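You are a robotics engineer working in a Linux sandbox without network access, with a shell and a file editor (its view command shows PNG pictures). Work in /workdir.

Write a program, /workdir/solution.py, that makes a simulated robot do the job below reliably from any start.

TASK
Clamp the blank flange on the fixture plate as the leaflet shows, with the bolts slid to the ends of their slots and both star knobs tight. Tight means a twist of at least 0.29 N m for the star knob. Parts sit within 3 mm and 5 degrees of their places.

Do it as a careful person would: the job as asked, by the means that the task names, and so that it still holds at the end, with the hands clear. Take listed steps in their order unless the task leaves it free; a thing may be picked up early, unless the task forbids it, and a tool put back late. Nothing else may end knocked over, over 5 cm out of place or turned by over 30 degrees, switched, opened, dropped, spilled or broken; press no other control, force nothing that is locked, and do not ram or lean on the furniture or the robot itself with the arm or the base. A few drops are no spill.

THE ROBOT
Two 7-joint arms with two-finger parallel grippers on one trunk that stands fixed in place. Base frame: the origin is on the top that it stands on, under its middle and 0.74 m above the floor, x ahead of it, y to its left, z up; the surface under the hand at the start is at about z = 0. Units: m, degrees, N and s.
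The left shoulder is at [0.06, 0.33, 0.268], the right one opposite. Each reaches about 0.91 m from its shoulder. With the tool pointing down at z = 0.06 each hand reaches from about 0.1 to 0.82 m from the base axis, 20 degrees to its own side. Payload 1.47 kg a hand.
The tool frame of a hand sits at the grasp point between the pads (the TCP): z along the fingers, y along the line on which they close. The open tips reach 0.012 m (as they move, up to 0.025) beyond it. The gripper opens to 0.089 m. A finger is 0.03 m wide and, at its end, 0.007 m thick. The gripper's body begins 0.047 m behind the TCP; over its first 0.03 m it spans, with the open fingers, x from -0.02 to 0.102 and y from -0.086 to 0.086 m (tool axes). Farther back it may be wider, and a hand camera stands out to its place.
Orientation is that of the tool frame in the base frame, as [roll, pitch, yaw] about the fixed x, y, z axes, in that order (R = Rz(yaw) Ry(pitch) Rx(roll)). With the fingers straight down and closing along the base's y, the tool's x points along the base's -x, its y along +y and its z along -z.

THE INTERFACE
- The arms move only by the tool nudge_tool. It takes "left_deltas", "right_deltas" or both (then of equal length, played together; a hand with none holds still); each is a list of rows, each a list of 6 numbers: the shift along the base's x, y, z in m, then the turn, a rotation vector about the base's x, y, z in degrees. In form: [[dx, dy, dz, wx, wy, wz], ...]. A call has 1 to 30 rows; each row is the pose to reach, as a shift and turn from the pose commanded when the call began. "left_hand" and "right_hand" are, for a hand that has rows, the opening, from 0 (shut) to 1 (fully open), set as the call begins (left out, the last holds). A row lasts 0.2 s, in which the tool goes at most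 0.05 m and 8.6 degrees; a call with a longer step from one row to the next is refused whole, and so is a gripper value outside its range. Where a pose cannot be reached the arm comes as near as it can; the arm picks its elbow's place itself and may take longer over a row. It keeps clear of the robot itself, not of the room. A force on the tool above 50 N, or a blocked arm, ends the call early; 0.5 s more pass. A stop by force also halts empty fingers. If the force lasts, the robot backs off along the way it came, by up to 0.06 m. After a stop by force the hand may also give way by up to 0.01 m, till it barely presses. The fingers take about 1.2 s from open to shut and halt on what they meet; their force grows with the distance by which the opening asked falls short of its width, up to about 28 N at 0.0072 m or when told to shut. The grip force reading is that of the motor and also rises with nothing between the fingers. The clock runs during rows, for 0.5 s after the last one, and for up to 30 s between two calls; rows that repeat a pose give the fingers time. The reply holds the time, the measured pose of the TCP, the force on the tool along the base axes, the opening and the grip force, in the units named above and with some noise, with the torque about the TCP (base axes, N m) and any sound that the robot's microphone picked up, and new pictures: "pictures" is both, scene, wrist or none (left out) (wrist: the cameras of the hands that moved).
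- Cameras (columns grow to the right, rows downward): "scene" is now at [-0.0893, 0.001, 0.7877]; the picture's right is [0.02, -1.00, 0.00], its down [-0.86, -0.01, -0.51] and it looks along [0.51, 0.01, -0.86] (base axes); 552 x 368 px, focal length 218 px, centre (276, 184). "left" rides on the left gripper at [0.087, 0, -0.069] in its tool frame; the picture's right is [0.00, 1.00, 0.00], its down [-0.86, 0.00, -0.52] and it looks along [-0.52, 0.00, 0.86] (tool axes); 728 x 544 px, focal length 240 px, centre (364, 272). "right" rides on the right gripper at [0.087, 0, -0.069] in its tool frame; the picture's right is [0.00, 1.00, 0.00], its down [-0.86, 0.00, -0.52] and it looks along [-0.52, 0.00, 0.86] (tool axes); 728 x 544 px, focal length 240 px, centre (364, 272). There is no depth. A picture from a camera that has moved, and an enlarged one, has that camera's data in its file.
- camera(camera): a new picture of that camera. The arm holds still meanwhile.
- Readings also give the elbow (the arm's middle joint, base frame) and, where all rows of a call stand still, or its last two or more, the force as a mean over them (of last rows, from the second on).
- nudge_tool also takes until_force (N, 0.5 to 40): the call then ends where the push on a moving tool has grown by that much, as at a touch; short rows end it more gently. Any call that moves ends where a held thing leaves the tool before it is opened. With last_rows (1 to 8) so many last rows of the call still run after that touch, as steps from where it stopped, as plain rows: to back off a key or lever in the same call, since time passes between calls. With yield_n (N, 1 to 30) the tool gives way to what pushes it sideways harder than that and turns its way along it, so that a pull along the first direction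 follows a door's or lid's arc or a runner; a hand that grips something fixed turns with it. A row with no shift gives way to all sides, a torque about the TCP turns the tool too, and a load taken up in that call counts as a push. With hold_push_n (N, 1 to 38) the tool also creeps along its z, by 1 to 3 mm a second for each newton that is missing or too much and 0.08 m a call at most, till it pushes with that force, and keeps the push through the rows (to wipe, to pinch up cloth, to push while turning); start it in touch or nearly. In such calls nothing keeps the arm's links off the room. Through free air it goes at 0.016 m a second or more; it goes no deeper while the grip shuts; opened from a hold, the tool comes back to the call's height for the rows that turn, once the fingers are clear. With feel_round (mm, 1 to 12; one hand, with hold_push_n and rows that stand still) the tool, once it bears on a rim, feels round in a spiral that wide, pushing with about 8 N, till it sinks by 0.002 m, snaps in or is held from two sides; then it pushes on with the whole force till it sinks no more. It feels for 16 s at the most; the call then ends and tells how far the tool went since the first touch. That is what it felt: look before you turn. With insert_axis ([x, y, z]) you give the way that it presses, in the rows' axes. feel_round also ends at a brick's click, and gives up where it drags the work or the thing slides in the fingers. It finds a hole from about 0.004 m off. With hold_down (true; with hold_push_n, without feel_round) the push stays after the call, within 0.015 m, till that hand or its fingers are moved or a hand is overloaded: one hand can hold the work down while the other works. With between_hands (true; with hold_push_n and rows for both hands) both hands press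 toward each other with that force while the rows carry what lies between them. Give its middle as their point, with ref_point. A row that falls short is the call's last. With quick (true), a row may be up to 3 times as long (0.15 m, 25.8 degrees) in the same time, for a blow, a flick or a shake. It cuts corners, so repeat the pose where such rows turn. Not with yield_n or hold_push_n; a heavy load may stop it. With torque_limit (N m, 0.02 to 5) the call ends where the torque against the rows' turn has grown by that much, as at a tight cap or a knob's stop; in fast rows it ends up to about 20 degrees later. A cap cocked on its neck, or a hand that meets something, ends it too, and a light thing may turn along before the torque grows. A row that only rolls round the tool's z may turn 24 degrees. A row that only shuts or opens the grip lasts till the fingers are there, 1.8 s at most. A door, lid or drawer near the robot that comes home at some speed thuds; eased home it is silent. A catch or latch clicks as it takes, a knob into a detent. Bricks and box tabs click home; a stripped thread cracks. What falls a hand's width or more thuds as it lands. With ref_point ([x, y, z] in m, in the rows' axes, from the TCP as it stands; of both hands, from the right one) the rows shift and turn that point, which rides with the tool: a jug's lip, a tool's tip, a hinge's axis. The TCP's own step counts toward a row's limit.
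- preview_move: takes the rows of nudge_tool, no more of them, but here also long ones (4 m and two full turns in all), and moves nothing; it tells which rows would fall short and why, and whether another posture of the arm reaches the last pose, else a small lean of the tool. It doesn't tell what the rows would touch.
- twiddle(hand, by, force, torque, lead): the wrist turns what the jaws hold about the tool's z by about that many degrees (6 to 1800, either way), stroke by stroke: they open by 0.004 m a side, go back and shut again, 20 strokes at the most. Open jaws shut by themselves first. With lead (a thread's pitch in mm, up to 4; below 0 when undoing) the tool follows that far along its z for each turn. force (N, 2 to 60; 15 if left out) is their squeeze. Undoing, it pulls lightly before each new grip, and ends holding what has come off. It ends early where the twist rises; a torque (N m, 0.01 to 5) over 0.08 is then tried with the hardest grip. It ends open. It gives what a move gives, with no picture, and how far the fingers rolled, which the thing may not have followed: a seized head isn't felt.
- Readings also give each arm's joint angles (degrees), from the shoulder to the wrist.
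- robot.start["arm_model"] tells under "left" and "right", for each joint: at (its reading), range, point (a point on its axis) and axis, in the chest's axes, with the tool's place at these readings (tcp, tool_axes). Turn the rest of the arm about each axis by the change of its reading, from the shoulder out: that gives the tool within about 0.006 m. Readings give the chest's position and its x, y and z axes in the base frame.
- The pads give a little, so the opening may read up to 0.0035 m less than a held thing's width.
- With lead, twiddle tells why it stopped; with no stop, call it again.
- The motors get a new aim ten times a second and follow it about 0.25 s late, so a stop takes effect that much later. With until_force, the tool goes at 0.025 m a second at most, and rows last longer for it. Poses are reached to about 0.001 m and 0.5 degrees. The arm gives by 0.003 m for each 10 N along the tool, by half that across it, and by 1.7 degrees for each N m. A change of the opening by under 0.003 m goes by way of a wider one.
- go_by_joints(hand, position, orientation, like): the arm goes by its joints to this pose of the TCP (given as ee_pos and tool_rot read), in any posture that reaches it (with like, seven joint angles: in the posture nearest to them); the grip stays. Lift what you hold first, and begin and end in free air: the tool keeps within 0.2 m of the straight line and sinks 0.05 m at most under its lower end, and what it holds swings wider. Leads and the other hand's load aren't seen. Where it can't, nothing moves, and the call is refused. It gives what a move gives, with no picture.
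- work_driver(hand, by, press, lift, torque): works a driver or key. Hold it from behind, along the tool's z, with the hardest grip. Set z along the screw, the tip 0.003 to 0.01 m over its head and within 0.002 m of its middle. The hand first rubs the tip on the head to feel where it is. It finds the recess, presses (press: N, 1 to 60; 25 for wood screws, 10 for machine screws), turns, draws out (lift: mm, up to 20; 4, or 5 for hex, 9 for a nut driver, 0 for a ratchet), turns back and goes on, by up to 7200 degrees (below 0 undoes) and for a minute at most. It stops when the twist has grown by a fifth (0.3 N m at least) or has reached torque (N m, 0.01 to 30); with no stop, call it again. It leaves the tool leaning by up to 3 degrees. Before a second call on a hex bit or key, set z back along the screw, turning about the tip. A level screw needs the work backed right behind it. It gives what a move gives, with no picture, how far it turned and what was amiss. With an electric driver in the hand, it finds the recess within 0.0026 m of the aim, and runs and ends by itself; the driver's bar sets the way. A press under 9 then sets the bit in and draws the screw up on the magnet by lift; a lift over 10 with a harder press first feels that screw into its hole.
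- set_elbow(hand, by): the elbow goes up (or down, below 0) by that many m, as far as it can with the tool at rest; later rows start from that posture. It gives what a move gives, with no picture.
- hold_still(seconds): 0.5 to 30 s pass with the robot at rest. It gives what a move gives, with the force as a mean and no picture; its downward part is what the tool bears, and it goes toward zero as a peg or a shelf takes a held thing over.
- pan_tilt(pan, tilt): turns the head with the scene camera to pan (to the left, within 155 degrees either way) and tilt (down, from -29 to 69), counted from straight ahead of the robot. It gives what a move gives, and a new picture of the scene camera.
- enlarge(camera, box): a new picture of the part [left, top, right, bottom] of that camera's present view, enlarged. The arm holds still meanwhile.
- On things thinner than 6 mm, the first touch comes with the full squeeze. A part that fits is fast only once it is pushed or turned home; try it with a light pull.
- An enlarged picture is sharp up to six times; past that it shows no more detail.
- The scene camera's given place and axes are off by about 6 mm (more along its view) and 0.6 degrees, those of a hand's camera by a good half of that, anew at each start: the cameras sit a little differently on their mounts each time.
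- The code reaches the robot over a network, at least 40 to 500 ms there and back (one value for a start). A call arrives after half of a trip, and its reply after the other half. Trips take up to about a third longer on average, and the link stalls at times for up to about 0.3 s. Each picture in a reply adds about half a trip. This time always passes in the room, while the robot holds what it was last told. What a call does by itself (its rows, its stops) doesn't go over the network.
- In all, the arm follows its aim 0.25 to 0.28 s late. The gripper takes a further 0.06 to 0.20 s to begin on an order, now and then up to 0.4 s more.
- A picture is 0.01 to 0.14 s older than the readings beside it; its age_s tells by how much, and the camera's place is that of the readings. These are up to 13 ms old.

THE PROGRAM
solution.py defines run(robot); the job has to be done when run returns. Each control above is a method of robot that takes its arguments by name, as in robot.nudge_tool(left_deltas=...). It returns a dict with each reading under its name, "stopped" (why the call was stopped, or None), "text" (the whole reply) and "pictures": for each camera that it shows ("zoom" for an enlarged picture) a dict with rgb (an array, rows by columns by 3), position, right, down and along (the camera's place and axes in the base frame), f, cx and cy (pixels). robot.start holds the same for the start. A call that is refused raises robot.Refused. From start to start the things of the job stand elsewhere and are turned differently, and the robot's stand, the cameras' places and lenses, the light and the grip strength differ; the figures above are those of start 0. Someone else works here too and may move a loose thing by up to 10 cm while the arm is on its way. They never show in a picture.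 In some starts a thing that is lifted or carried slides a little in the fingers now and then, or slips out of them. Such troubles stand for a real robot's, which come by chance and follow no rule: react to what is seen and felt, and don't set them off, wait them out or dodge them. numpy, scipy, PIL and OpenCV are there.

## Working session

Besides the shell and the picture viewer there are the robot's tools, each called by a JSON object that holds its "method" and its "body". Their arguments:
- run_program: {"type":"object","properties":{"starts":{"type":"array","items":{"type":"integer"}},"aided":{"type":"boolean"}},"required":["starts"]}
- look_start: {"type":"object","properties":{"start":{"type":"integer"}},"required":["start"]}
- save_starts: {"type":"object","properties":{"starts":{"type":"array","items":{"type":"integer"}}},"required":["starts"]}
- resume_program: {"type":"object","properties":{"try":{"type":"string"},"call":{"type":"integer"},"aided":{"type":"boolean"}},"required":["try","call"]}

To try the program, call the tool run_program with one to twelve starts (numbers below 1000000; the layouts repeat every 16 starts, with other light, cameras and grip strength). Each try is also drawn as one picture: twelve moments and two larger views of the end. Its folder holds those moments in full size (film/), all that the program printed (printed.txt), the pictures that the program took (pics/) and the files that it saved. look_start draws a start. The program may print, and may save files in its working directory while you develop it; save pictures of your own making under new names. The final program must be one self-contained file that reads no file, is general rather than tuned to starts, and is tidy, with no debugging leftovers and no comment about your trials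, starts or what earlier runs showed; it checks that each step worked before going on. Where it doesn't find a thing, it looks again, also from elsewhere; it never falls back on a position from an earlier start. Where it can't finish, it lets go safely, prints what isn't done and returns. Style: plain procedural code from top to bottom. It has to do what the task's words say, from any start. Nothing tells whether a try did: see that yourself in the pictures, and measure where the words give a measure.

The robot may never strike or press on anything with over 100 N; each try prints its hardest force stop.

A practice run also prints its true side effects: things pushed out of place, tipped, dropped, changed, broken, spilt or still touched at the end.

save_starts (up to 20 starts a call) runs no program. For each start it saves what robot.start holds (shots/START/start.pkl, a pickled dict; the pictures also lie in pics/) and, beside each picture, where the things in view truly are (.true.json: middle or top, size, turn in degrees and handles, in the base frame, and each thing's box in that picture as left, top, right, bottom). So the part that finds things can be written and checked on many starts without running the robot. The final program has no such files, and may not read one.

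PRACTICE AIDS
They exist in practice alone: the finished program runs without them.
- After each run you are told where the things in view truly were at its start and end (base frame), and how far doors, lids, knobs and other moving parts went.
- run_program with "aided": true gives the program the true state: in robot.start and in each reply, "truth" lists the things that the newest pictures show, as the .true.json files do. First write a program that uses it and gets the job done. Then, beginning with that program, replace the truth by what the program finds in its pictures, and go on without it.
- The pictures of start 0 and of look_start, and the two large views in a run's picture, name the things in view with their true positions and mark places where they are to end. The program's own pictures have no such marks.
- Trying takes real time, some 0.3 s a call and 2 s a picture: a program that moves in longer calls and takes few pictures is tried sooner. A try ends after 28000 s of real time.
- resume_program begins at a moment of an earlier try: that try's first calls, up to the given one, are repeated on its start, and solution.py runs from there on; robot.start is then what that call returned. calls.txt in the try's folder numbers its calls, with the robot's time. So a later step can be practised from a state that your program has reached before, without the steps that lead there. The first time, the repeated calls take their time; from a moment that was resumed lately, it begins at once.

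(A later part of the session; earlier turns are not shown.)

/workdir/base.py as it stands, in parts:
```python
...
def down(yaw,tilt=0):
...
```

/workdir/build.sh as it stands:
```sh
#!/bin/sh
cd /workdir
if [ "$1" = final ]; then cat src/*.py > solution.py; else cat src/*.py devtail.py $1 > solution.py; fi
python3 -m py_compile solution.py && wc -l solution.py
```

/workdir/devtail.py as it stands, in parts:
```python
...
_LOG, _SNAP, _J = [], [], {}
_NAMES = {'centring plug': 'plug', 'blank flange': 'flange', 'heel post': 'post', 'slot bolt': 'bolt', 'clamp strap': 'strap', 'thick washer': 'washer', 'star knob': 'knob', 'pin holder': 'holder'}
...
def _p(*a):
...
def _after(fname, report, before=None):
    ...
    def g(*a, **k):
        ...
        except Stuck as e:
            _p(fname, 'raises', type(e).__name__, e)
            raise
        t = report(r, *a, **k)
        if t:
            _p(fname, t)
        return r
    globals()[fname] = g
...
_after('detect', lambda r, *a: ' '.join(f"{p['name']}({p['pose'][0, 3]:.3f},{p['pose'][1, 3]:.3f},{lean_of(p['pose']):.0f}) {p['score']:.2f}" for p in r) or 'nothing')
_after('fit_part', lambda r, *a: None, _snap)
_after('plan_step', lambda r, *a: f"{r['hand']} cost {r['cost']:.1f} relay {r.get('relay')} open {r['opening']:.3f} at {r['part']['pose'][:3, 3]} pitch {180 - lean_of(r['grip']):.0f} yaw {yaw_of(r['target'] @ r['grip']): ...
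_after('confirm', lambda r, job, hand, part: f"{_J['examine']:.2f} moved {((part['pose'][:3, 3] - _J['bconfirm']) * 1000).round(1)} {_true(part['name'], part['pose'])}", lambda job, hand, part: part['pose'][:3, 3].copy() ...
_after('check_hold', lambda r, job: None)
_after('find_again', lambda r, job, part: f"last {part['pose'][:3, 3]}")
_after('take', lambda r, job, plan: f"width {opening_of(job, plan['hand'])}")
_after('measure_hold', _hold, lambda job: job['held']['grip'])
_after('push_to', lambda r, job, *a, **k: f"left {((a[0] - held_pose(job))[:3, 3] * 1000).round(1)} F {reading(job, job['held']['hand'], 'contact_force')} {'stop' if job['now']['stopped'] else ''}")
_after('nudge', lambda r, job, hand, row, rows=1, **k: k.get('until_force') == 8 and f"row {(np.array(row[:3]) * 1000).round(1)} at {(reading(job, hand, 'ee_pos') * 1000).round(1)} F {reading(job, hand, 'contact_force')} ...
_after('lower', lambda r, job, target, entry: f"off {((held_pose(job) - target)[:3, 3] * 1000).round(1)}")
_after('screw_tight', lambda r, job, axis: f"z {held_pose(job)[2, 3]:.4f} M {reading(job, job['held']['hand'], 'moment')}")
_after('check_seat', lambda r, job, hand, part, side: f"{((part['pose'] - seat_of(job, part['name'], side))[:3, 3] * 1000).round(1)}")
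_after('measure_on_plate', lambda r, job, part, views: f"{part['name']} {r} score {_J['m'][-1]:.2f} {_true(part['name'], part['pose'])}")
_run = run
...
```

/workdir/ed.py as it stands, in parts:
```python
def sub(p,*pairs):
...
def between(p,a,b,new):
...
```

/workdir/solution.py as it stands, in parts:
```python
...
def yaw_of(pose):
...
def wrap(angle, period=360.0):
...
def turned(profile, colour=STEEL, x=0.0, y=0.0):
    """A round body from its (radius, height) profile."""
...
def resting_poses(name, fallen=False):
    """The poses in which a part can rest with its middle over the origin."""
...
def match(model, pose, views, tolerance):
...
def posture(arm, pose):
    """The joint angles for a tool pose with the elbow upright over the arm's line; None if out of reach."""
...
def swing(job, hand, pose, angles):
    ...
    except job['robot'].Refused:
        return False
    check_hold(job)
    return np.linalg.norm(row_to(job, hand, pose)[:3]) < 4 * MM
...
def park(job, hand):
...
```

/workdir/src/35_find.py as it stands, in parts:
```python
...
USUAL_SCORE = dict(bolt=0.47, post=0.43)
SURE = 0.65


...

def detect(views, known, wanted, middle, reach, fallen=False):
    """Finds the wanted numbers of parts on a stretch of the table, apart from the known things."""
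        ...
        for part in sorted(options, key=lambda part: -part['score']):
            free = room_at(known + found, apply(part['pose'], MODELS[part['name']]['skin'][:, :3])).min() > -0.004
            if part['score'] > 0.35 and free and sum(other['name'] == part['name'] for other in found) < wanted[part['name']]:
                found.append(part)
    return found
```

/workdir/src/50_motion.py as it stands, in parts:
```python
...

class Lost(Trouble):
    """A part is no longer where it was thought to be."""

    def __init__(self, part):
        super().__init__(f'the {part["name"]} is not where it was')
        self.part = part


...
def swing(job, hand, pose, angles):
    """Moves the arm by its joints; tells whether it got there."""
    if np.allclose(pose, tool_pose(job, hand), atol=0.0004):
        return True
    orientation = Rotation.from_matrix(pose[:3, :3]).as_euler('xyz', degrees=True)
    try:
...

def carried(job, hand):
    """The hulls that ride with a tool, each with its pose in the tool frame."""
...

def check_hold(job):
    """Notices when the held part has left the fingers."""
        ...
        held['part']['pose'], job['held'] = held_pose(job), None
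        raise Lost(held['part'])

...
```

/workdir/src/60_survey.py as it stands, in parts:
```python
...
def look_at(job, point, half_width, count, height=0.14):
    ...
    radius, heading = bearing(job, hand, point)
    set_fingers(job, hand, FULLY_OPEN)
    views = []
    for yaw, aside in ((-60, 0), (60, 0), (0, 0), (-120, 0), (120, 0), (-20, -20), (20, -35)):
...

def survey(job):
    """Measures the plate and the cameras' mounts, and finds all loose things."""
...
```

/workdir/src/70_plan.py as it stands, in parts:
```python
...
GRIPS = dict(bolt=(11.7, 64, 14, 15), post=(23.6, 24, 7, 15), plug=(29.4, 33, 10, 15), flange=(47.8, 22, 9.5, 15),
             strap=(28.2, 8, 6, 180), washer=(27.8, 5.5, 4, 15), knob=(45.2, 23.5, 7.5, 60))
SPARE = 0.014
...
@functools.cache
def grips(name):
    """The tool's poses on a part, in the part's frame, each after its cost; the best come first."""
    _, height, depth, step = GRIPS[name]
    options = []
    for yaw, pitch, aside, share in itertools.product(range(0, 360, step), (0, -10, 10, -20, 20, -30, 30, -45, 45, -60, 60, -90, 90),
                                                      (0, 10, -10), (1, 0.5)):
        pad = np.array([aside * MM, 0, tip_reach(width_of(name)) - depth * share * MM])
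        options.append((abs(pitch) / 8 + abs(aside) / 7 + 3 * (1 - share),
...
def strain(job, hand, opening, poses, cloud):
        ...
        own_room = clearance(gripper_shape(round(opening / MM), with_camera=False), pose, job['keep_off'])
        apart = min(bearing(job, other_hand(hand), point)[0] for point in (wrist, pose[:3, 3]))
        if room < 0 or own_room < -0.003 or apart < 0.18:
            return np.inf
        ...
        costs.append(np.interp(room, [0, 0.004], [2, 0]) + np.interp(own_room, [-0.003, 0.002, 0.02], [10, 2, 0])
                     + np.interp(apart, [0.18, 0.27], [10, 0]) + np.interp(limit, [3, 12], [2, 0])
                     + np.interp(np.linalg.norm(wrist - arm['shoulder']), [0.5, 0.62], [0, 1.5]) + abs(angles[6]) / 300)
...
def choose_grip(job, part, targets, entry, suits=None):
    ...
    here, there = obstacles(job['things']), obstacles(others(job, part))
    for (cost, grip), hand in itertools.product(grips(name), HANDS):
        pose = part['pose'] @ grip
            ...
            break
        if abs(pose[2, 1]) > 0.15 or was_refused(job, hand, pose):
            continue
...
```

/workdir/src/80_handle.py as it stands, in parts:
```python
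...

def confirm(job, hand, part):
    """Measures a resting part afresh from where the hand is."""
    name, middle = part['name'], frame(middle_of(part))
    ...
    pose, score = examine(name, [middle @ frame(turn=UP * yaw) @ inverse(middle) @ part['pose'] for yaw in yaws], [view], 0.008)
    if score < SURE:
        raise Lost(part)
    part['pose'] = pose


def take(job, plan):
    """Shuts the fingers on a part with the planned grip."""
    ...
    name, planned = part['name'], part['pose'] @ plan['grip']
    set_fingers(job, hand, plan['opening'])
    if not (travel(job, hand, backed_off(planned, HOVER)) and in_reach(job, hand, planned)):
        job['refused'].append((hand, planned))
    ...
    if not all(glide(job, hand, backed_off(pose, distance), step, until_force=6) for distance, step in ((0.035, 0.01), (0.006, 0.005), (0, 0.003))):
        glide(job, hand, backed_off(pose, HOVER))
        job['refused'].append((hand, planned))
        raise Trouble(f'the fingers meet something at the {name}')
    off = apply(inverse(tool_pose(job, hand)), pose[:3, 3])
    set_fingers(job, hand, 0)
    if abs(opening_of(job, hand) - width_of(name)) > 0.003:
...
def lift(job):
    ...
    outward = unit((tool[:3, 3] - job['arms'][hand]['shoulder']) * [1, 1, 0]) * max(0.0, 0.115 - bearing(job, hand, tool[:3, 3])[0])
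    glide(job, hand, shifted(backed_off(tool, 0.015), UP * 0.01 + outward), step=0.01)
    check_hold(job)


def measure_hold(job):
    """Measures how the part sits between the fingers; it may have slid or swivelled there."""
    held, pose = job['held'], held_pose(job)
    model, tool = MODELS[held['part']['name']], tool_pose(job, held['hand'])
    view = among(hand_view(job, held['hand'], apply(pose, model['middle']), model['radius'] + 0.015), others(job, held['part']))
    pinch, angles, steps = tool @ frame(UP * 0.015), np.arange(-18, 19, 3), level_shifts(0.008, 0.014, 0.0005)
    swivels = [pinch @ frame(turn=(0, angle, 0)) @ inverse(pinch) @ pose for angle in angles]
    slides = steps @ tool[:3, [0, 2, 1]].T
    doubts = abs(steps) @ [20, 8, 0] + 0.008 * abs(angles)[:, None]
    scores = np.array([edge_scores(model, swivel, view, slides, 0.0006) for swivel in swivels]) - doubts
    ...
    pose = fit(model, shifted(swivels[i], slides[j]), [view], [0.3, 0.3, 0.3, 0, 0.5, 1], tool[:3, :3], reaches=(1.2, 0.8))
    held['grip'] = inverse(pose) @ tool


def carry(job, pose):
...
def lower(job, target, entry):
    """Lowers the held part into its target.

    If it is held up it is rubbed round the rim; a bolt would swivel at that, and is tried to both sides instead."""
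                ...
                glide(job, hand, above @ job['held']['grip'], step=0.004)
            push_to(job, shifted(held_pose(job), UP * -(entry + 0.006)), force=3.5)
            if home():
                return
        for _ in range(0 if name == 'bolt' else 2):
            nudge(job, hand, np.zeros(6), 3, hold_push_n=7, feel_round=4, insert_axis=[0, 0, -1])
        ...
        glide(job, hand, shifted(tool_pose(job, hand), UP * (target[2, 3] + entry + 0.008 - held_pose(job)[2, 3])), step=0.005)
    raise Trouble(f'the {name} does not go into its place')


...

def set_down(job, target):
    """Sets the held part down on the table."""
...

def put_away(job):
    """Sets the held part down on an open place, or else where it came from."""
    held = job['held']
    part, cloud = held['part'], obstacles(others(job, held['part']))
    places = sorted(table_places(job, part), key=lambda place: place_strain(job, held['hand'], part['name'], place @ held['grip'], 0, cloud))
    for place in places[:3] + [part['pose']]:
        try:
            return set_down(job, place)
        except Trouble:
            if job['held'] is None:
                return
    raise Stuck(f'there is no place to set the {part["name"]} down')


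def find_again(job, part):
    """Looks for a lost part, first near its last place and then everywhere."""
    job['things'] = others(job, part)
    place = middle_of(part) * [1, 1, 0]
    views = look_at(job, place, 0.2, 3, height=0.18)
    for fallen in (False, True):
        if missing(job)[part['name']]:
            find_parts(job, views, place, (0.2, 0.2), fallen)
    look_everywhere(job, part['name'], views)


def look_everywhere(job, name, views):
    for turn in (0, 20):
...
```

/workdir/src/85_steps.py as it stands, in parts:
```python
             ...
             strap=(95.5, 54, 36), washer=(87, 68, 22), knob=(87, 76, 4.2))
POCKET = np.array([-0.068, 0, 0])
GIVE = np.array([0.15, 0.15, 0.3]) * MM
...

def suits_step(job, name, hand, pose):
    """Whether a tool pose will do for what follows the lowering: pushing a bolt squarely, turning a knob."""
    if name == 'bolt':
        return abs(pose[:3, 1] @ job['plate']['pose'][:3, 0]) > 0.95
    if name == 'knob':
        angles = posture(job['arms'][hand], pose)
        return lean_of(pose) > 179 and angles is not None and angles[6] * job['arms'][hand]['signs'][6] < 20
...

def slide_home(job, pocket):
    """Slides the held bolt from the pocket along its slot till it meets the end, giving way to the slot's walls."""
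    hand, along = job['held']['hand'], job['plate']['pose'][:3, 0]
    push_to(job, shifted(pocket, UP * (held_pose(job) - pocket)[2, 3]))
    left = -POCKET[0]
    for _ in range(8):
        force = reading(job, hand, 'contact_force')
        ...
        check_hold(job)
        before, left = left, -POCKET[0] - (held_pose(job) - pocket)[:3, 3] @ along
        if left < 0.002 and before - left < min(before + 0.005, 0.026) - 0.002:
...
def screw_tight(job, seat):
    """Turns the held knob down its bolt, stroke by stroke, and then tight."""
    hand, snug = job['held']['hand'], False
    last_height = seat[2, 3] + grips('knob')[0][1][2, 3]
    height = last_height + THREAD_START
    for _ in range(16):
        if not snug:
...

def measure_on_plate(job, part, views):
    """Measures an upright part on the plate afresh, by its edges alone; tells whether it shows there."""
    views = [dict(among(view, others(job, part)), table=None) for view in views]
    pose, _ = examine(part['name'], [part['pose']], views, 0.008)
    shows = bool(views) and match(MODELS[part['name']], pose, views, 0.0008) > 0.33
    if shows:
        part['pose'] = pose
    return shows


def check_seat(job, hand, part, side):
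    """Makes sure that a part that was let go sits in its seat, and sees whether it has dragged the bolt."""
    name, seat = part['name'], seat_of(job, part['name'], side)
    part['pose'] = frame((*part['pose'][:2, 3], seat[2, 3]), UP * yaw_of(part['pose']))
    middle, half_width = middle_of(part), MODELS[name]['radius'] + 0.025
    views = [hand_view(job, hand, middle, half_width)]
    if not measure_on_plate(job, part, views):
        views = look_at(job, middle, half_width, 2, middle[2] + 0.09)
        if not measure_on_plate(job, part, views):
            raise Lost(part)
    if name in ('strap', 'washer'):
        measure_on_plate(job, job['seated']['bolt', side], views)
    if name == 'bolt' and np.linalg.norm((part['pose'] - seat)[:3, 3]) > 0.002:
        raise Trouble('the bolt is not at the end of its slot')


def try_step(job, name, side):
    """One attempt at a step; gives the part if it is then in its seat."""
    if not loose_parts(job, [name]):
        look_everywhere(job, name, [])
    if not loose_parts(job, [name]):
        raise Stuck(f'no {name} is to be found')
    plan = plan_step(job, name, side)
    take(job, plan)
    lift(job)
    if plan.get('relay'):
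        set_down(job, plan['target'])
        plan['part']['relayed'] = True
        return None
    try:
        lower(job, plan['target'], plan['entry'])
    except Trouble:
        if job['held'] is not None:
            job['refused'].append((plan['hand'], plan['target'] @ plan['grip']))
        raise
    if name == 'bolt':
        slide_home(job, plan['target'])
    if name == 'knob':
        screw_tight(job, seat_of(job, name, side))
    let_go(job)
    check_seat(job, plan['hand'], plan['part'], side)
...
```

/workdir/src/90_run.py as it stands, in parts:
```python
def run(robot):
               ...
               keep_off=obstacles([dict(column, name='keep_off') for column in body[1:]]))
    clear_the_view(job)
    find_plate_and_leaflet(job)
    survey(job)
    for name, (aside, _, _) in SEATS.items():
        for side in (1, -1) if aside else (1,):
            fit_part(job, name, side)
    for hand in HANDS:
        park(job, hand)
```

```bash
cd /workdir && cat ed.py && cp -r src old/src_022 && python3 - <<'E'
from ed import *
sub('src/50_motion.py',
('''class Lost(Trouble):
    """A part is no longer where it was thought to be."""

    def __init__(self, part):
        super().__init__(f'the {part["name"]} is not where it was')
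        self.part = part
''','''def lost(part):
    """Marks a part for a new search, and gives the trouble to raise."""
    part['lost'] = True
    return Trouble(f'the {part["name"]} is not where it was')
'''),
('''    """Moves the arm by its joints; tells whether it got there."""
    if np.allclose(pose, tool_pose(job, hand), atol=0.0004):
        return True
''','''    """Moves the arm evenly by its joints; tells whether it got there.

    A wide arc is cut in two, since the robot would take another way that stays nearer to the straight line."""
    here, halfway = tool_pose(job, hand), (reading(job, hand, 'joint angles') + angles) / 2
    midway = arm_chain(job['arms'][hand], halfway)[2]
    if np.allclose(pose, here, atol=0.0004):
        return True
    if np.linalg.norm((midway - (here + pose) / 2)[:3, 3]) > 0.13:
        return swing(job, hand, midway, halfway) and swing(job, hand, pose, angles)
'''),
("raise Lost(held['part'])","raise lost(held['part'])"),
('''def check_hold(job):''','''def ready_fingers(job, hand, opening):
    """Sets the fingers for a new task, high enough to touch nothing by it."""
    if opening > opening_of(job, hand) + 0.002:
        follow_a_way(job, hand, raised(job, hand, tool_pose(job, hand), 0.115))
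    set_fingers(job, hand, opening)


def check_hold(job):'''))
sub('src/60_survey.py',
("    set_fingers(job, hand, FULLY_OPEN)\n    views = []","    ready_fingers(job, hand, FULLY_OPEN)\n    views = []"))
sub('src/35_find.py',
('''def detect(views''','''def has_room(things, part):
    """Whether a part can be where it seems to be, without standing in other things."""
    model = MODELS[part['name']]
    rooms = room_at(things, apply(part['pose'], np.r_[[model['middle']], model['skin'][:, :3]]))
    return rooms[0] > 0.003 and rooms.min() > -0.004


def detect(views'''),
('''            free = room_at(known + found, apply(part['pose'], MODELS[part['name']]['skin'][:, :3])).min() > -0.004
            if part['score'] > 0.35 and free and sum(other['name'] == part['name'] for other in found) < wanted[part['name']]:
''','''            needed = sum(other['name'] == part['name'] for other in found) < wanted[part['name']]
            if needed and part['score'] > 0.35 and has_room(known + found, part):
'''))
sub('src/70_plan.py',
("knob=(45.2, 23.5, 7.5, 60))","knob=(45.2, 23.5, 10, 60))"),
('''def grips(name):
    """The tool's poses on a part, in the part's frame, each after its cost; the best come first."""
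''','''def grips(name, fallen=False):
    """The tool's poses on a part, in the part's frame, each after its cost; the best come first."""
'''),
('''    options = []
    for yaw, pitch, aside, share in itertools.product(range(0, 360, step), (0, -10, 10, -20, 20, -30, 30, -45, 45, -60, 60, -90, 90),
                                                      (0, 10, -10), (1, 0.5)):
''','''    pitches, shares, options = (0, -10, 10, -20, 20, -30, 30, -45, 45, -60, 60, -90, 90), (1, 0.5, 0.1) if fallen else (1, 0.5), []
    for yaw, pitch, aside, share in itertools.product(range(0, 360, step), pitches, (0, 10, -10), shares):
'''),
("itertools.product(grips(name), HANDS):","itertools.product(grips(name, lean_of(part['pose']) > 20), HANDS):"),
("        if abs(pose[2, 1]) > 0.15 or was_refused(job, hand, pose):","        if abs(pose[2, 1]) > (0.45 if name == 'knob' else 0.15) or was_refused(job, hand, pose):"))

sub('src/80_handle.py',
('''    """Measures a resting part afresh from where the hand is."""''','''    """Measures a resting part afresh from where the hand is; tells whether it shows there."""'''),
('''    if score < SURE:
        raise Lost(part)
    part['pose'] = pose
''','''    if score > SURE:
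        part['pose'] = pose
    return score > SURE
'''),
("    set_fingers(job, hand, plan['opening'])\n    if not (travel","    ready_fingers(job, hand, plan['opening'])\n    if not (travel"),
('''    confirm(job, hand, part)
''','''    if not confirm(job, hand, part):
        job['refused'].append((hand, planned))
        raise lost(part)
'''),
('''    off = apply(inverse(tool_pose(job, hand)), pose[:3, 3])
''','''    if name != 'strap' and lowest(gripper_shape(round(width_of(name) / MM)), pose) < lowest(MODELS[name], part['pose']) + 0.005:
        feel_down(job, hand, name)
    off = apply(inverse(tool_pose(job, hand)), pose[:3, 3])
'''),
('''def take(job, plan):''','''def feel_down(job, hand, name):
    """Sets the finger tips down on what a low part lies on, so that they hold all of its height."""
    if opening_of(job, hand) > width_of(name) + SPARE + 0.003:
        set_fingers(job, hand, width_of(name) + SPARE)
    nudge(job, hand, [0, 0, -0.006, 0, 0, 0], 10, until_force=2.5)


def take(job, plan):'''),
('''        glide(job, hand, backed_off(pose, HOVER))
        raise Lost(part)''','''        glide(job, hand, backed_off(pose, HOVER))
        raise lost(part)'''),
('''    glide(job, hand, shifted(backed_off(tool, 0.015), UP * 0.01 + outward), step=0.01)
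    check_hold(job)
''','''    glide(job, hand, shifted(backed_off(tool, 0.015), UP * 0.01 + outward), step=0.01)
    if measure_hold(job) > 0.012:
        let_down(job)
'''),
('''    """Measures how the part sits between the fingers; it may have slid or swivelled there."""
    held, pose = job['held'], held_pose(job)
''','''    """Measures how the part sits between the fingers; gives how far it has slid or swivelled there."""
    check_hold(job)
    held, before = job['held'], held_pose(job)
'''),
('''apply(pose, model['middle']), model['radius'] + 0.015), others(job, held['part']))
    pinch, angles, steps = tool @ frame(UP * 0.015), np.arange(-18, 19, 3), level_shifts(0.008, 0.014, 0.0005)
    swivels = [pinch @ frame(turn=(0, angle, 0)) @ inverse(pinch) @ pose for angle in angles]
''','''apply(before, model['middle']), model['radius'] + 0.015), others(job, held['part']))
    pinch, angles, steps = tool @ frame(UP * 0.015), np.arange(-18, 19, 3), level_shifts(0.008, 0.018, 0.0005) + (0, 0.01, 0)
    swivels = [pinch @ frame(turn=(0, angle, 0)) @ inverse(pinch) @ before for angle in angles]
'''),
("doubts = abs(steps) @ [20, 8, 0] + 0.008","doubts = np.minimum(abs(steps), 0.014) @ [20, 8, 0] + 0.008"),
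('''    held['grip'] = inverse(pose) @ tool
''','''    held['grip'] = inverse(pose) @ tool
    return apart(model, pose, before)
'''),
('''        measure_hold(job)
        miss = np.linalg.norm(apply(held_pose(job), MODELS[held['part']['name']]['corners']) - apply(pose, MODELS[held['part']['name']]['corners']), axis=1).max()
        if miss < 0.003:
            return
''','''        measure_hold(job)
        if apart(MODELS[held['part']['name']], held_pose(job), pose) < 0.003:
            return
'''),
('''def set_down(job, target):''','''def let_down(job):
    """Lowers the held part straight down till it bears, and lets it go there; it has to be found anew."""
    part = job['held']['part']
    depth = lowest(MODELS[part['name']], held_pose(job)) + 0.005
    nudge(job, job['held']['hand'], [0, 0, -depth, 0, 0, 0], 30, until_force=3)
    let_go(job)
    raise lost(part)


def set_down(job, target):'''))
between('src/80_handle.py','def put_away(job):','def look_everywhere(job','''def put_away(job):
    """Sets the held part down on an open place, or else where it came from, or else where it is."""
    held = job['held']
    part, cloud = held['part'], obstacles(others(job, held['part']))
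    places = sorted(table_places(job, part), key=lambda place: place_strain(job, held['hand'], part['name'], place @ held['grip'], 0, cloud))
    for place in places[:3] + [part['pose']]:
        if travel(job, held['hand'], shifted(place, UP * 0.012) @ held['grip']):
            return set_down(job, place)
    let_down(job)


def find_again(job, part):
    """Looks for a lost part near its last place."""
    job['things'] = others(job, part)
    place = middle_of(part) * [1, 1, 0]
    views = look_at(job, place, 0.2, 3, height=0.18)
    for fallen in (False, True):
        if missing(job)[part['name']]:
            find_parts(job, views, place, (0.2, 0.2), fallen)
    look_everywhere(job, part['name'], views)


''')
sub('src/50_motion.py',('''def carried(job, hand):''','''def apart(body, pose, other):
    """How far any corner of a hull lies apart in two poses."""
    return np.linalg.norm(apply(pose - other, body['corners']), axis=1).max()


def carried(job, hand):'''))
sub('src/70_plan.py',("        apart = min(bearing","        across = min(bearing"),("or apart < 0.18:","or across < 0.18:"),("np.interp(apart, [0.18","np.interp(across, [0.18"))
E
tail -22 src/80_handle.py
```

```text
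def sub(p,*pairs):
    p='/workdir/'+p;s=open(p).read()
    for a,b in pairs:
        assert s.count(a)==1,(p,a,s.count(a))
        s=s.replace(a,b)
    open(p,'w').write(s)
def between(p,a,b,new):
    p='/workdir/'+p;s=open(p).read();i=s.index(a);j=s.index(b,i) if b else len(s)
    open(p,'w').write(s[:i]+new+s[j:])
            return set_down(job, place)
    let_down(job)


def find_again(job, part):
    """Looks for a lost part near its last place."""
    job['things'] = others(job, part)
    place = middle_of(part) * [1, 1, 0]
    views = look_at(job, place, 0.2, 3, height=0.18)
    for fallen in (False, True):
        if missing(job)[part['name']]:
            find_parts(job, views, place, (0.2, 0.2), fallen)
    look_everywhere(job, part['name'], views)


def look_everywhere(job, name, views):
    for turn in (0, 20):
        if missing(job)[name]:
            views = views + [view for hand in HANDS for view in look_over_table(job, hand, turn)]
        for fallen in (False, True):
            if missing(job)[name]:
                search_table(job, views, fallen)
```

```bash
cd /workdir && python3 - <<'E'
from ed import *
sub('src/80_handle.py',("if name != 'strap' and lowest(gripper_shape","if lowest(gripper_shape"))
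between('src/80_handle.py','def find_again(job, part):',None,'''def find_again(job, part):
    """Looks for a lost part near its last place."""
    job['things'] = others(job, part)
    place = middle_of(part) * [1, 1, 0]
    views = look_at(job, place, 0.2, 3, height=0.18)
    for fallen in (False, True):
        if missing(job)[part['name']]:
            find_parts(job, views, place, (0.2, 0.2), fallen)


def look_everywhere(job, name, seats):
    """Looks for a missing part all over the table, and then on the plate and in some seats."""
    views = []
    for turn in (0, 20):
        if missing(job)[name]:
            views += [view for hand in HANDS for view in look_over_table(job, hand, turn)]
        for fallen in (False, True):
            if missing(job)[name]:
                search_table(job, views, fallen)
        if missing(job)[name]:
            search_plate(job, name, seats)
''')
sub('src/60_survey.py',('''def survey(job):''','''def measure_on_plate(job, part, views):
    """Measures a part on the plate afresh, by its edges alone; gives the share of them that the pictures show."""
    views = [dict(among(view, others(job, part)), table=None) for view in views]
    pose, _ = examine(part['name'], [part['pose']], views, 0.008)
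    views = best_views(views, MODELS[part['name']], pose, 4)
    score = match(MODELS[part['name']], pose, views, 0.0008) if views else 0.0
    if score > SHOWS:
        part['pose'] = pose
    return score


def search_plate(job, name, seats):
    """Adds a missing part that has dropped into one of some seats, or onto the plate or what is fitted there."""
    fixture = [job['plate'], *job['seated'].values()]
    views = [dict(among(view, job['things']), table=None) for view in look_at(job, middle_of(job['plate']), 0.2, 3, height=0.17)]
    guesses = [(pose, 1.0) for pose in seats]
    for seed, fallen in itertools.product(ledges(fixture), (False, True)):
        pose, score = examine(name, [shifted(pose, seed) for pose in resting_poses(name, fallen)], views, 0.016)
        if has_room(job['things'], dict(name=name, pose=pose)):
            guesses.append((pose, score))
    parts = [dict(name=name, pose=pose) for pose, _ in sorted(guesses, key=lambda guess: -guess[1])[:len(seats) + 8]]
    for part in sorted(parts, key=lambda part: -measure_on_plate(job, part, views))[:2]:
        middle = middle_of(part)
        if measure_on_plate(job, part, look_at(job, middle, MODELS[name]['radius'] + 0.025, 3, height=0.17)) > 0.45:
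            job['things'].append(part)
            return


def survey(job):'''))
sub('src/35_find.py',("SURE = 0.65\n","SURE, SHOWS = 0.65, 0.33\n"),
('''def detect(views''','''def ledges(things):
    """Points some 24 mm apart on all open, level faces of some things."""
    points = np.concatenate([apply(thing['pose'], skin[skin[:, 5] > 0.99, :3]) for thing in things for skin in [MODELS[thing['name']]['skin']]])
    points = points[room_at(things, points + UP * 0.004) > 0.003]
    return points[np.unique((points / (0.024, 0.024, 0.005)).round(), axis=0, return_index=True)[1]]


def detect(views'''))

sub('src/85_steps.py',
('''POCKET = np''','''STEPS = [(name, side) for name, (aside, _, _) in SEATS.items() for side in ((1, -1) if aside else (1,))]
POCKET = np'''),
('''def suits_step(''','''def seat_offset(job, part, side):
    """How far a part is from its seat along the plate's axes, in mm; infinitely far if it is tipped or turned."""
    seat = seat_of(job, part['name'], side)
    if lean_of(part['pose']) > 15 or (part['name'] == 'strap' and abs(wrap(yaw_of(part['pose']) - yaw_of(seat))) > 5):
        return np.full(3, np.inf)
    return abs((part['pose'] - seat)[:3, 3] @ job['plate']['pose'][:3, :3]) / MM


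def has_entered(job, part, side):
    """Whether a part is in its seat; for a bolt, anywhere in its slot; for a knob, anywhere on its thread."""
    return (seat_offset(job, part, side) < dict(bolt=(75, 4, 4), washer=(4, 4, 4), knob=(5, 5, 12)).get(part['name'], 3)).all()


def suits_step('''),
('''    """Whether a tool pose will do for what follows the lowering: pushing a bolt squarely, turning a knob."""
''','''    """Whether a tool pose will do at a seat: to push a bolt squarely, to hold all of a washer, to turn a knob."""
'''),
('''    if name == 'knob':
        angles = posture(job['arms'][hand], pose)''','''    if name == 'washer':
        return lean_of(pose) > 165
    if name == 'knob':
        angles = posture(job['arms'][hand], pose)'''),
('''def slide_home(job, pocket):
    """Slides the held bolt from the pocket along its slot till it meets the end, giving way to the slot's walls."""
    hand, along = job['held']['hand'], job['plate']['pose'][:3, 0]
    push_to(job, shifted(pocket, UP * (held_pose(job) - pocket)[2, 3]))
    left = -POCKET[0]
''','''def slide_home(job, seat):
    """Slides the held bolt along its slot till it meets the end, giving way to the slot's walls."""
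    hand, along = job['held']['hand'], job['plate']['pose'][:3, 0]
    left = (seat - held_pose(job))[:3, 3] @ along
    push_to(job, shifted(seat, UP * (held_pose(job) - seat)[2, 3] - along * left))
'''),
("left = left, -POCKET[0] - (held_pose(job) - pocket)[:3, 3] @ along","left = left, (seat - held_pose(job))[:3, 3] @ along"),
('''    hand, snug = job['held']['hand'], False
    last_height = seat[2, 3] + grips('knob')[0][1][2, 3]
    height = last_height + THREAD_START
''','''    hand, left = job['held']['hand'], np.clip((held_pose(job) - seat)[2, 3], 0, THREAD_START)
    last_height = seat[2, 3] + grips('knob')[0][1][2, 3]
    height, snug = last_height + left, left < 0.003
'''))
between('src/85_steps.py','def measure_on_plate(job',None,'''def check_seat(job, hand, part, side):
    """Makes sure that a part that was let go sits in its seat, and sees whether it has dragged the bolt."""
    name, seat = part['name'], seat_of(job, part['name'], side)
    part['pose'] = frame((*part['pose'][:2, 3], seat[2, 3]), UP * yaw_of(part['pose']))
    middle, half_width = middle_of(part), MODELS[name]['radius'] + 0.025
    views = [hand_view(job, hand, middle, half_width)]
    if measure_on_plate(job, part, views) < SHOWS or not has_entered(job, part, side):
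        views = look_at(job, middle, half_width, 2, middle[2] + 0.09)
        if measure_on_plate(job, part, views) < SHOWS:
            raise lost(part)
    if name in ('strap', 'washer'):
        measure_on_plate(job, job['seated']['bolt', side], views)
    if not has_entered(job, part, side) or (name == 'bolt' and seat_offset(job, part, side)[0] > 2):
        raise Trouble(f'the {name} is not quite in its place')


def bring(job, plan):
    """Takes a part from where it rests and lowers it into its seat, or sets it down on a better place."""
    take(job, plan)
    lift(job)
    if plan.get('relay'):
        set_down(job, plan['target'])
        plan['part']['relayed'] = True
    elif not lower(job, plan['target'], plan['entry']):
        job['refused'].append((plan['hand'], plan['target'] @ plan['grip']))
        raise Trouble(f'the {plan["part"]["name"]} does not go into its place')


def take_in_place(job, part, side):
    """Grips a bolt in its slot or a knob on its thread; gives the plan."""
    target = frame(seat_of(job, part['name'], side)[:3, 3], UP * yaw_of(part['pose']))
    plan = choose_grip(job, part, [target], 0, functools.partial(suits_step, job, part['name']))
    if plan['cost'] == np.inf:
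        raise Stuck(f'there is no way to grip the {part["name"]} again')
    take(job, plan)
    return plan


def recover(job, name, side):
    """Frees the hands after a trouble, and finds what is lost or still missing for a step."""
    if job['held'] is not None and has_entered(job, dict(job['held']['part'], pose=held_pose(job)), side):
        let_go(job)
    if job['held'] is not None:
        put_away(job)
    for part in [thing for thing in job['things'] if thing.get('lost')]:
        find_again(job, part)
    if not loose_parts(job, [name]):
        look_everywhere(job, name, [seat_of(job, name, side), mouth_of(job, name, side)])
    if not loose_parts(job, [name]):
        raise Stuck(f'no {name} is to be found')


def try_step(job, name, side):
    """One attempt at a step; gives the part if it is then in its seat."""
    recover(job, name, side)
    entered = [part for part in loose_parts(job, [name]) if has_entered(job, part, side)]
    if entered and name not in ('bolt', 'knob'):
        return entered[0]
    if entered:
        plan = take_in_place(job, entered[0], side)
    else:
        plan = plan_step(job, name, side)
        bring(job, plan)
    if plan.get('relay'):
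        return None
    if name == 'bolt':
        slide_home(job, plan['target'] if entered else shifted(plan['target'], job['plate']['pose'][:3, :3] @ -POCKET))
    if name == 'knob':
        screw_tight(job, seat_of(job, name, side))
    let_go(job)
    check_seat(job, plan['hand'], plan['part'], side)
    return plan['part']


def fit_part(job, name, side):
    """Does one step of the leaflet on one side."""
    for _ in range(12):
        try:
            part = try_step(job, name, side)
            if part is not None:
                job['seated'][name, side] = part
                return
        except Trouble as trouble:
            print(f'{trouble}; trying again')
    raise Stuck(f'the {name} does not come into its place')


def stand_clear(job):
    """Sets down what is still held, and takes both arms to the sides."""
    for _ in range(3):
        try:
            if job['held'] is not None:
                let_down(job)
            for hand in HANDS:
                park(job, hand)
            return
        except (Stuck, job['robot'].Refused) as trouble:
            print(f'while standing clear: {trouble}')
''')
sub('src/85_steps.py',
('''class Dummy''' if 0 else '''        slide_home(job, plan['target'] if entered else shifted(plan['target'], job['plate']['pose'][:3, :3] @ -POCKET))
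''','''        slide_home(job, seat_of(job, name, side))
'''),
('''    left = (seat - held_pose(job))[:3, 3] @ along
    push_to(job, shifted(seat, UP * (held_pose(job) - seat)[2, 3] - along * left))
''','''    off = (seat - held_pose(job))[:3, 3] * [1, 1, 0]
    left = off @ along
    push_to(job, shifted(held_pose(job), off - along * left))
'''))
sub('src/80_handle.py',
('''    """Lowers the held part into its target.
''','''    """Lowers the held part into its target; tells whether it went in.
'''),
('''force=3.5)
            if home():
                return
''','''force=3.5)
            if home():
                return True
'''),
('''            check_hold(job)
            if home():
                return
''','''            check_hold(job)
            if home():
                return True
'''),
("    raise Trouble(f'the {name} does not go into its place')\n","    return False\n"))
between('src/90_run.py','    clear_the_view(job)',None,'''    try:
        clear_the_view(job)
        find_plate_and_leaflet(job)
        survey(job)
        for name, side in STEPS:
            fit_part(job, name, side)
        # The second strap may have settled the flange under the first, so the first knob is tried once more.
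        del job['seated']['knob', 1]
        fit_part(job, 'knob', 1)
        print('The flange is clamped and both knobs are tight.')
    except (Stuck, robot.Refused) as reason:
        print(f'Stopped: {reason}.')
        print('Not done:', ', '.join(name + SIDE_NAMES[side] * bool(SEATS[name][0]) for name, side in STEPS if (name, side) not in job['seated']))
    stand_clear(job)
''')
sub('src/85_steps.py',("POCKET = np","SIDE_NAMES = {1: ' on the left', -1: ' on the right'}\nPOCKET = np"))
sub('devtail.py',
("_after('confirm', lambda r, job, hand, part: f\"{_J","_after('confirm', lambda r, job, hand, part: f\"{r} {_J"),
('''f"{part['name']} {r} score {_J['m'][-1]:.2f} {''','''f"{part['name']} score {r:.2f} {part['pose'][:3, 3]} {'''),
("_after('check_hold', lambda r, job: None)","_after('check_hold', lambda r, job: None)\n_after('feel_down', lambda r, job, hand, name: f\"z {reading(job, hand, 'ee_pos')[2]} F {reading(job, hand, 'contact_force')} {bool(job['now']['stopped'])}\")\n_after('take_in_place', lambda r, job, part, side: f\"{r['hand']} cost {r['cost']:.1f}\")\n_after('search_plate', lambda r, job, name, seats: f'missing {missing(job)[name]}')\n_after('put_away', lambda r, job: 'done')\n_after('let_down', lambda r, job: 'done')"),
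("_after('take', lambda r, job, plan: f\"width {opening_of(job, plan['hand'])}\")","_after('take', lambda r, job, plan: f\"width {opening_of(job, plan['hand'])} z {reading(job, plan['hand'], 'ee_pos')[2]} F {reading(job, plan['hand'], 'contact_force')}\")"),
("_after('lower', lambda r, job, target, entry: f\"off","_after('lower', lambda r, job, target, entry: f\"{r} off"),
("_after('fit_part', lambda r, *a: None, _snap)","_after('fit_part', lambda r, *a: None, _snap)\n_after('try_step', lambda r, *a: None)"))
E
grep -n "Lost" src/*.py; ./build.sh && python3 -m pyflakes solution.py 2>/dev/null | head
```

```text
1728 solution.py
```

```bash
cd /workdir && python3 - <<'E'
from ed import *
sub('src/85_steps.py',
('''def recover(job, name, side):
    """Frees the hands after a trouble, and finds what is lost or still missing for a step."""
    if job['held'] is not None and has_entered(job, dict(job['held']['part'], pose=held_pose(job)), side):
        let_go(job)
    if job['held'] is not None:
        put_away(job)
''','''def free_hands(job):
    """Lets go of a held part that has entered a seat; sets any other down."""
    if job['held'] is None:
        return
    if any(has_entered(job, dict(job['held']['part'], pose=held_pose(job)), side) for side in (1, -1)):
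        let_go(job)
    else:
        put_away(job)


def recover(job, name, side):
    """Frees the hands after a trouble, and finds what is lost or still missing for a step."""
    free_hands(job)
'''),
('''            if job['held'] is not None:
                let_down(job)
            for hand''','''            free_hands(job)
            for hand'''))
sub('src/90_run.py',("except (Stuck, robot.Refused) as reason:","except Exception as reason:"))
sub('devtail.py',('''            _p(fname, 'raises', type(e).__name__, e)
            raise
''','''            _p(fname, 'raises', type(e).__name__, e)
            raise
        except Exception:
            _p(fname, 'CRASH', traceback.format_exc())
            raise
'''),
("_after('try_step', lambda r, *a: None)","_after('try_step', lambda r, *a: None)\n_after('survey', lambda r, *a: None)"))
E
cat > drop.py <<'E'


# ---- deliberate drops
_lift, _slide, _DONE = lift, slide_home, set()


def _drop(job, hand):
    w = opening_of(job, hand)
    set_fingers(job, hand, w + 0.03)
    glide(job, hand, shifted(tool_pose(job, hand), UP * 0.06))
    set_fingers(job, hand, 0)
    _p('DROPPED', job['held']['part']['name'], [(t['centre'], t['tilt'], t['yaw']) for t in _LOG[-1][2].get('truth') or [] if _NAMES.get(t['name']) == job['held']['part']['name']])
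    check_hold(job)


def lift(job):
    _lift(job)
    name, hand = job['held']['part']['name'], job['held']['hand']
    rng = np.random.default_rng(int(job['robot'].start['left_ee_pos'][0] * 1e4) + len(_DONE))
    if name in _DONE or name not in _SAB or bearing(job, hand, tool_pose(job, hand)[:3, 3])[0] < 0.22:
        return
    _DONE.add(name)
    if _SAB[name] == 'plate':
        spot = apply(job['plate']['pose'], (rng.choice([-1, 1]) * rng.uniform(0.035, 0.06), rng.choice([-1, 1]) * rng.uniform(0.07, 0.135), 0.075))
        travel(job, hand, shifted(tool_pose(job, hand), spot - held_pose(job)[:3, 3]))
    else:
        tool = tool_pose(job, hand)
        pivot = frame(middle_of(dict(job['held']['part'], pose=held_pose(job))))
        turn = tool[:3, 1] * _SAB[name] * (1 if (frame(turn=tool[:3, 1] * 10) @ tool)[2, 0] > tool[2, 0] else -1)
        glide(job, hand, pivot @ frame(turn=turn) @ inverse(pivot) @ tool)
    _drop(job, hand)


def slide_home(job, seat):
    if 'slide' in _DONE or 'slide' not in _SAB:
        return _slide(job, seat)
    _DONE.add('slide')
    nudge(job, job['held']['hand'], [0.03, 0, 0, 0, 0, 0], 8, until_force=8)
    raise Trouble('sabotage')


_SAB = dict(bolt=42, post=35, plug=45, washer='plate', slide=1)
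E
./build.sh drop.py
```

```text
1780 solution.py
```

{"method": "run_program", "body": {"starts": [272,274,278,280], "aided": true}}

```text
start 272: the program ran to its end; ended at 466 s after 206 calls; force stops 0; side effects: none; picture: runs/023_start272/film.png
truly, at the start (base frame, m): centring plug middle [0.177, 0.086, 0.023], turned 138.0 degrees; blank flange middle [0.459, 0.442, 0.016], turned 14.0 degrees; heel post middle [0.369, 0.296, 0.02], turned -12.0 degrees; slot bolt middle [0.362, -0.402, 0.039], turned -164.0 degrees; clamp strap middle [0.513, -0.228, 0.007], turned 117.0 degrees; thick washer middle [0.429, -0.09, 0.004], turned -49.0 degrees; heel post middle [0.194, 0.296, 0.02], turned -94.0 degrees; slot bolt middle [0.377, -0.215, 0.039], turned 136.0 degrees; clamp strap middle [0.363, -0.321, 0.007], turned -175.0 degrees; thick washer middle [0.509, -0.327, 0.004], turned 34.0 degrees; star knob middle [0.17, -0.248, 0.015], turned 35.0 degrees; star knob middle [0.198, -0.332, 0.015], turned -132.0 degrees; leaflet middle [0.607, 0.069, 0.133], turned -95.0 degrees; pin holder middle [0.265, 0.37, 0.011], turned -90.0 degrees
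truly, at the end (base frame, m): centring plug middle [0.177, 0.086, 0.023], turned 138.0 degrees; blank flange middle [0.459, 0.442, 0.016], turned 14.0 degrees; heel post middle [0.335, 0.335, 0.012], turned 118.0 degrees; slot bolt middle [0.34, 0.157, 0.051], turned -90.0 degrees; clamp strap middle [0.513, -0.228, 0.007], turned 117.0 degrees; thick washer middle [0.429, -0.09, 0.004], turned -49.0 degrees; heel post middle [0.34, 0.198, 0.042], turned 174.0 degrees; slot bolt middle [0.34, -0.016, 0.051], turned 0.0 degrees; clamp strap middle [0.363, -0.321, 0.007], turned -175.0 degrees; thick washer middle [0.509, -0.327, 0.004], turned 34.0 degrees; star knob middle [0.17, -0.248, 0.015], turned 35.0 degrees; star knob middle [0.198, -0.332, 0.015], turned -132.0 degrees
the bolt is not where it was; trying again
sabotage; trying again
the post is not where it was; trying again
the right arm does not reach the post; trying again
Stopped: there is no way to grip the post.
Not done: post on the right, plug, flange, strap on the left, strap on the right, washer on the left, washer on the right, knob on the left, knob on the right
cpu 129 MB 372

start 274: the program ran to its end; ended at 352 s after 80 calls; force stops 0; side effects: none; picture: runs/023_start274/film.png
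truly, at the start (base frame, m): centring plug middle [0.34, 0.403, 0.023], turned 103.0 degrees; blank flange middle [0.394, 0.532, 0.016], turned -1.0 degrees; heel post middle [0.145, 0.176, 0.02], turned -36.0 degrees; slot bolt middle [0.427, -0.168, 0.039], turned -138.0 degrees; clamp strap middle [0.258, -0.202, 0.007], turned 120.0 degrees; thick washer middle [0.352, -0.244, 0.004], turned -88.0 degrees; heel post middle [0.427, 0.306, 0.02], turned 123.0 degrees; slot bolt middle [0.148, -0.194, 0.039], turned -84.0 degrees; clamp strap middle [0.568, -0.147, 0.007], turned -172.0 degrees; thick washer middle [0.478, -0.164, 0.004], turned 28.0 degrees; star knob middle [0.388, -0.056, 0.015], turned 151.0 degrees; star knob middle [0.195, -0.329, 0.015], turned 96.0 degrees; leaflet middle [0.594, 0.191, 0.133], turned -92.0 degrees; pin holder middle [0.265, 0.47, 0.011], turned -90.0 degrees
truly, at the end (base frame, m): centring plug middle [0.34, 0.403, 0.023], turned 103.0 degrees; blank flange middle [0.394, 0.532, 0.016], turned -1.0 degrees; heel post middle [0.145, 0.176, 0.02], turned -36.0 degrees; slot bolt middle [0.402, -0.157, 0.009], turned -110.0 degrees; clamp strap middle [0.258, -0.202, 0.007], turned 120.0 degrees; thick washer middle [0.352, -0.244, 0.004], turned -88.0 degrees; heel post middle [0.427, 0.306, 0.02], turned 123.0 degrees; slot bolt middle [0.148, -0.194, 0.039], turned -84.0 degrees; clamp strap middle [0.568, -0.147, 0.007], turned -172.0 degrees; thick washer middle [0.478, -0.164, 0.004], turned 28.0 degrees; star knob middle [0.388, -0.056, 0.015], turned 151.0 degrees; star knob middle [0.195, -0.329, 0.015], turned 96.0 degrees; leaflet middle [0.594, 0.191, 0.133], turned -92.0 degrees
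the bolt is not where it was; trying again
the left arm finds no way to its side; trying again
the left arm finds no way to its side; trying again
the left arm finds no way to its side; trying again
the left arm finds no way to its side; trying again
the left arm finds no way to its side; trying again
the left arm finds no way to its side; trying again
the left arm finds no way to its side; trying again
the left arm finds no way to its side; trying again
the left arm finds no way to its side; trying again
the left arm finds no way to its side; trying again
the left arm finds no way to its side; trying again
Stopped: the bolt does not come into its place.
Not done: bolt on the left, bolt on the right, post on the left, post on the right, plug, flange, strap on the left, strap on the right, washer on the left, washer on the right, knob on the left, knob on the right
while standing clear: the left arm finds no way to its side
while standing clear: the left arm finds no way to its side
while standing clear: the left arm finds no way to its side
cpu 286 MB 375

start 278: the program ran to its end; ended at 271 s after 138 calls; force stops 0; side effects: none; picture: runs/023_start278/film.png
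truly, at the start (base frame, m): centring plug middle [0.418, 0.507, 0.023], turned 1.0 degrees; blank flange middle [0.445, 0.381, 0.016], turned -89.0 degrees; heel post middle [0.195, 0.174, 0.02], turned -94.0 degrees; slot bolt middle [0.149, -0.199, 0.039], turned 57.0 degrees; clamp strap middle [0.34, -0.318, 0.007], turned -172.0 degrees; thick washer middle [0.478, -0.235, 0.004], turned 49.0 degrees; heel post middle [0.189, 0.31, 0.02], turned 14.0 degrees; slot bolt middle [0.239, 0.025, 0.039], turned 109.0 degrees; clamp strap middle [0.438, -0.128, 0.007], turned 120.0 degrees; thick washer middle [0.226, -0.124, 0.004], turned 56.0 degrees; star knob middle [0.424, -0.38, 0.015], turned 176.0 degrees; star knob middle [0.123, -0.078, 0.015], turned -128.0 degrees; leaflet middle [0.6, 0.044, 0.133], turned -90.0 degrees; pin holder middle [0.265, 0.37, 0.011], turned -90.0 degrees
truly, at the end (base frame, m): centring plug middle [0.418, 0.507, 0.023], turned 1.0 degrees; blank flange middle [0.445, 0.381, 0.016], turned -89.0 degrees; heel post middle [0.195, 0.174, 0.02], turned -94.0 degrees; slot bolt middle [0.34, 0.158, 0.051], turned -91.0 degrees; clamp strap middle [0.34, -0.318, 0.007], turned -172.0 degrees; thick washer middle [0.478, -0.235, 0.004], turned 49.0 degrees; heel post middle [0.189, 0.31, 0.02], turned 14.0 degrees; slot bolt middle [0.237, 0.006, 0.009], turned -96.0 degrees; clamp strap middle [0.438, -0.128, 0.007], turned 120.0 degrees; thick washer middle [0.396, -0.029, 0.038], turned 52.0 degrees; star knob middle [0.424, -0.38, 0.015], turned 176.0 degrees; star knob middle [0.123, -0.078, 0.015], turned -128.0 degrees
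the bolt is not where it was; trying again
sabotage; trying again
the washer is not where it was; trying again
Stopped: there is no way to grip the bolt.
Not done: bolt on the right, post on the left, post on the right, plug, flange, strap on the left, strap on the right, washer on the left, washer on the right, knob on the left, knob on the right
cpu 92 MB 371

start 280: the program ran to its end; ended at 420 s after 249 calls; force stops 0; side effects: none; picture: runs/023_start280/film.png
truly, at the start (base frame, m): centring plug middle [0.259, 0.584, 0.023], turned -177.0 degrees; blank flange middle [0.48, 0.427, 0.016], turned -90.0 degrees; heel post middle [0.446, 0.106, 0.02], turned 174.0 degrees; slot bolt middle [0.094, 0.073, 0.039], turned 107.0 degrees; clamp strap middle [0.257, -0.24, 0.007], turned 91.0 degrees; thick washer middle [0.224, -0.002, 0.004], turned 147.0 degrees; heel post middle [0.182, 0.254, 0.02], turned 156.0 degrees; slot bolt middle [0.404, -0.052, 0.039], turned -34.0 degrees; clamp strap middle [0.08, -0.18, 0.007], turned -147.0 degrees; thick washer middle [0.165, -0.174, 0.004], turned -30.0 degrees; star knob middle [0.241, -0.097, 0.015], turned -68.0 degrees; star knob middle [0.383, -0.131, 0.015], turned -147.0 degrees; leaflet middle [0.596, 0.083, 0.133], turned -94.0 degrees; pin holder middle [0.265, 0.42, 0.011], turned -90.0 degrees
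truly, at the end (base frame, m): blank flange middle [0.48, 0.427, 0.016], turned -90.0 degrees; heel post middle [0.446, 0.106, 0.02], turned 174.0 degrees; slot bolt middle [0.303, 0.206, 0.051], turned 91.0 degrees; clamp strap middle [0.257, -0.24, 0.007], turned 91.0 degrees; thick washer middle [0.224, -0.002, 0.004], turned 147.0 degrees; heel post middle [0.182, 0.254, 0.02], turned 156.0 degrees; slot bolt middle [0.374, -0.062, 0.009], turned -167.0 degrees; clamp strap middle [0.08, -0.18, 0.007], turned -147.0 degrees; thick washer middle [0.165, -0.174, 0.004], turned -30.0 degrees; star knob middle [0.141, 0.04, 0.015], turned -60.0 degrees; star knob middle [0.379, -0.16, 0.015], turned -180.0 degrees; pin holder middle [0.265, 0.42, 0.011], turned -90.0 degrees
the bolt is not where it was; trying again
sabotage; trying again
the bolt is not where it was; trying again
Stopped: the bolt does not come into its place.
Not done: bolt on the left, bolt on the right, post on the left, post on the right, plug, flange, strap on the left, strap on the right, washer on the left, washer on the right, knob on the left, knob on the right
cpu 117 MB 373
```

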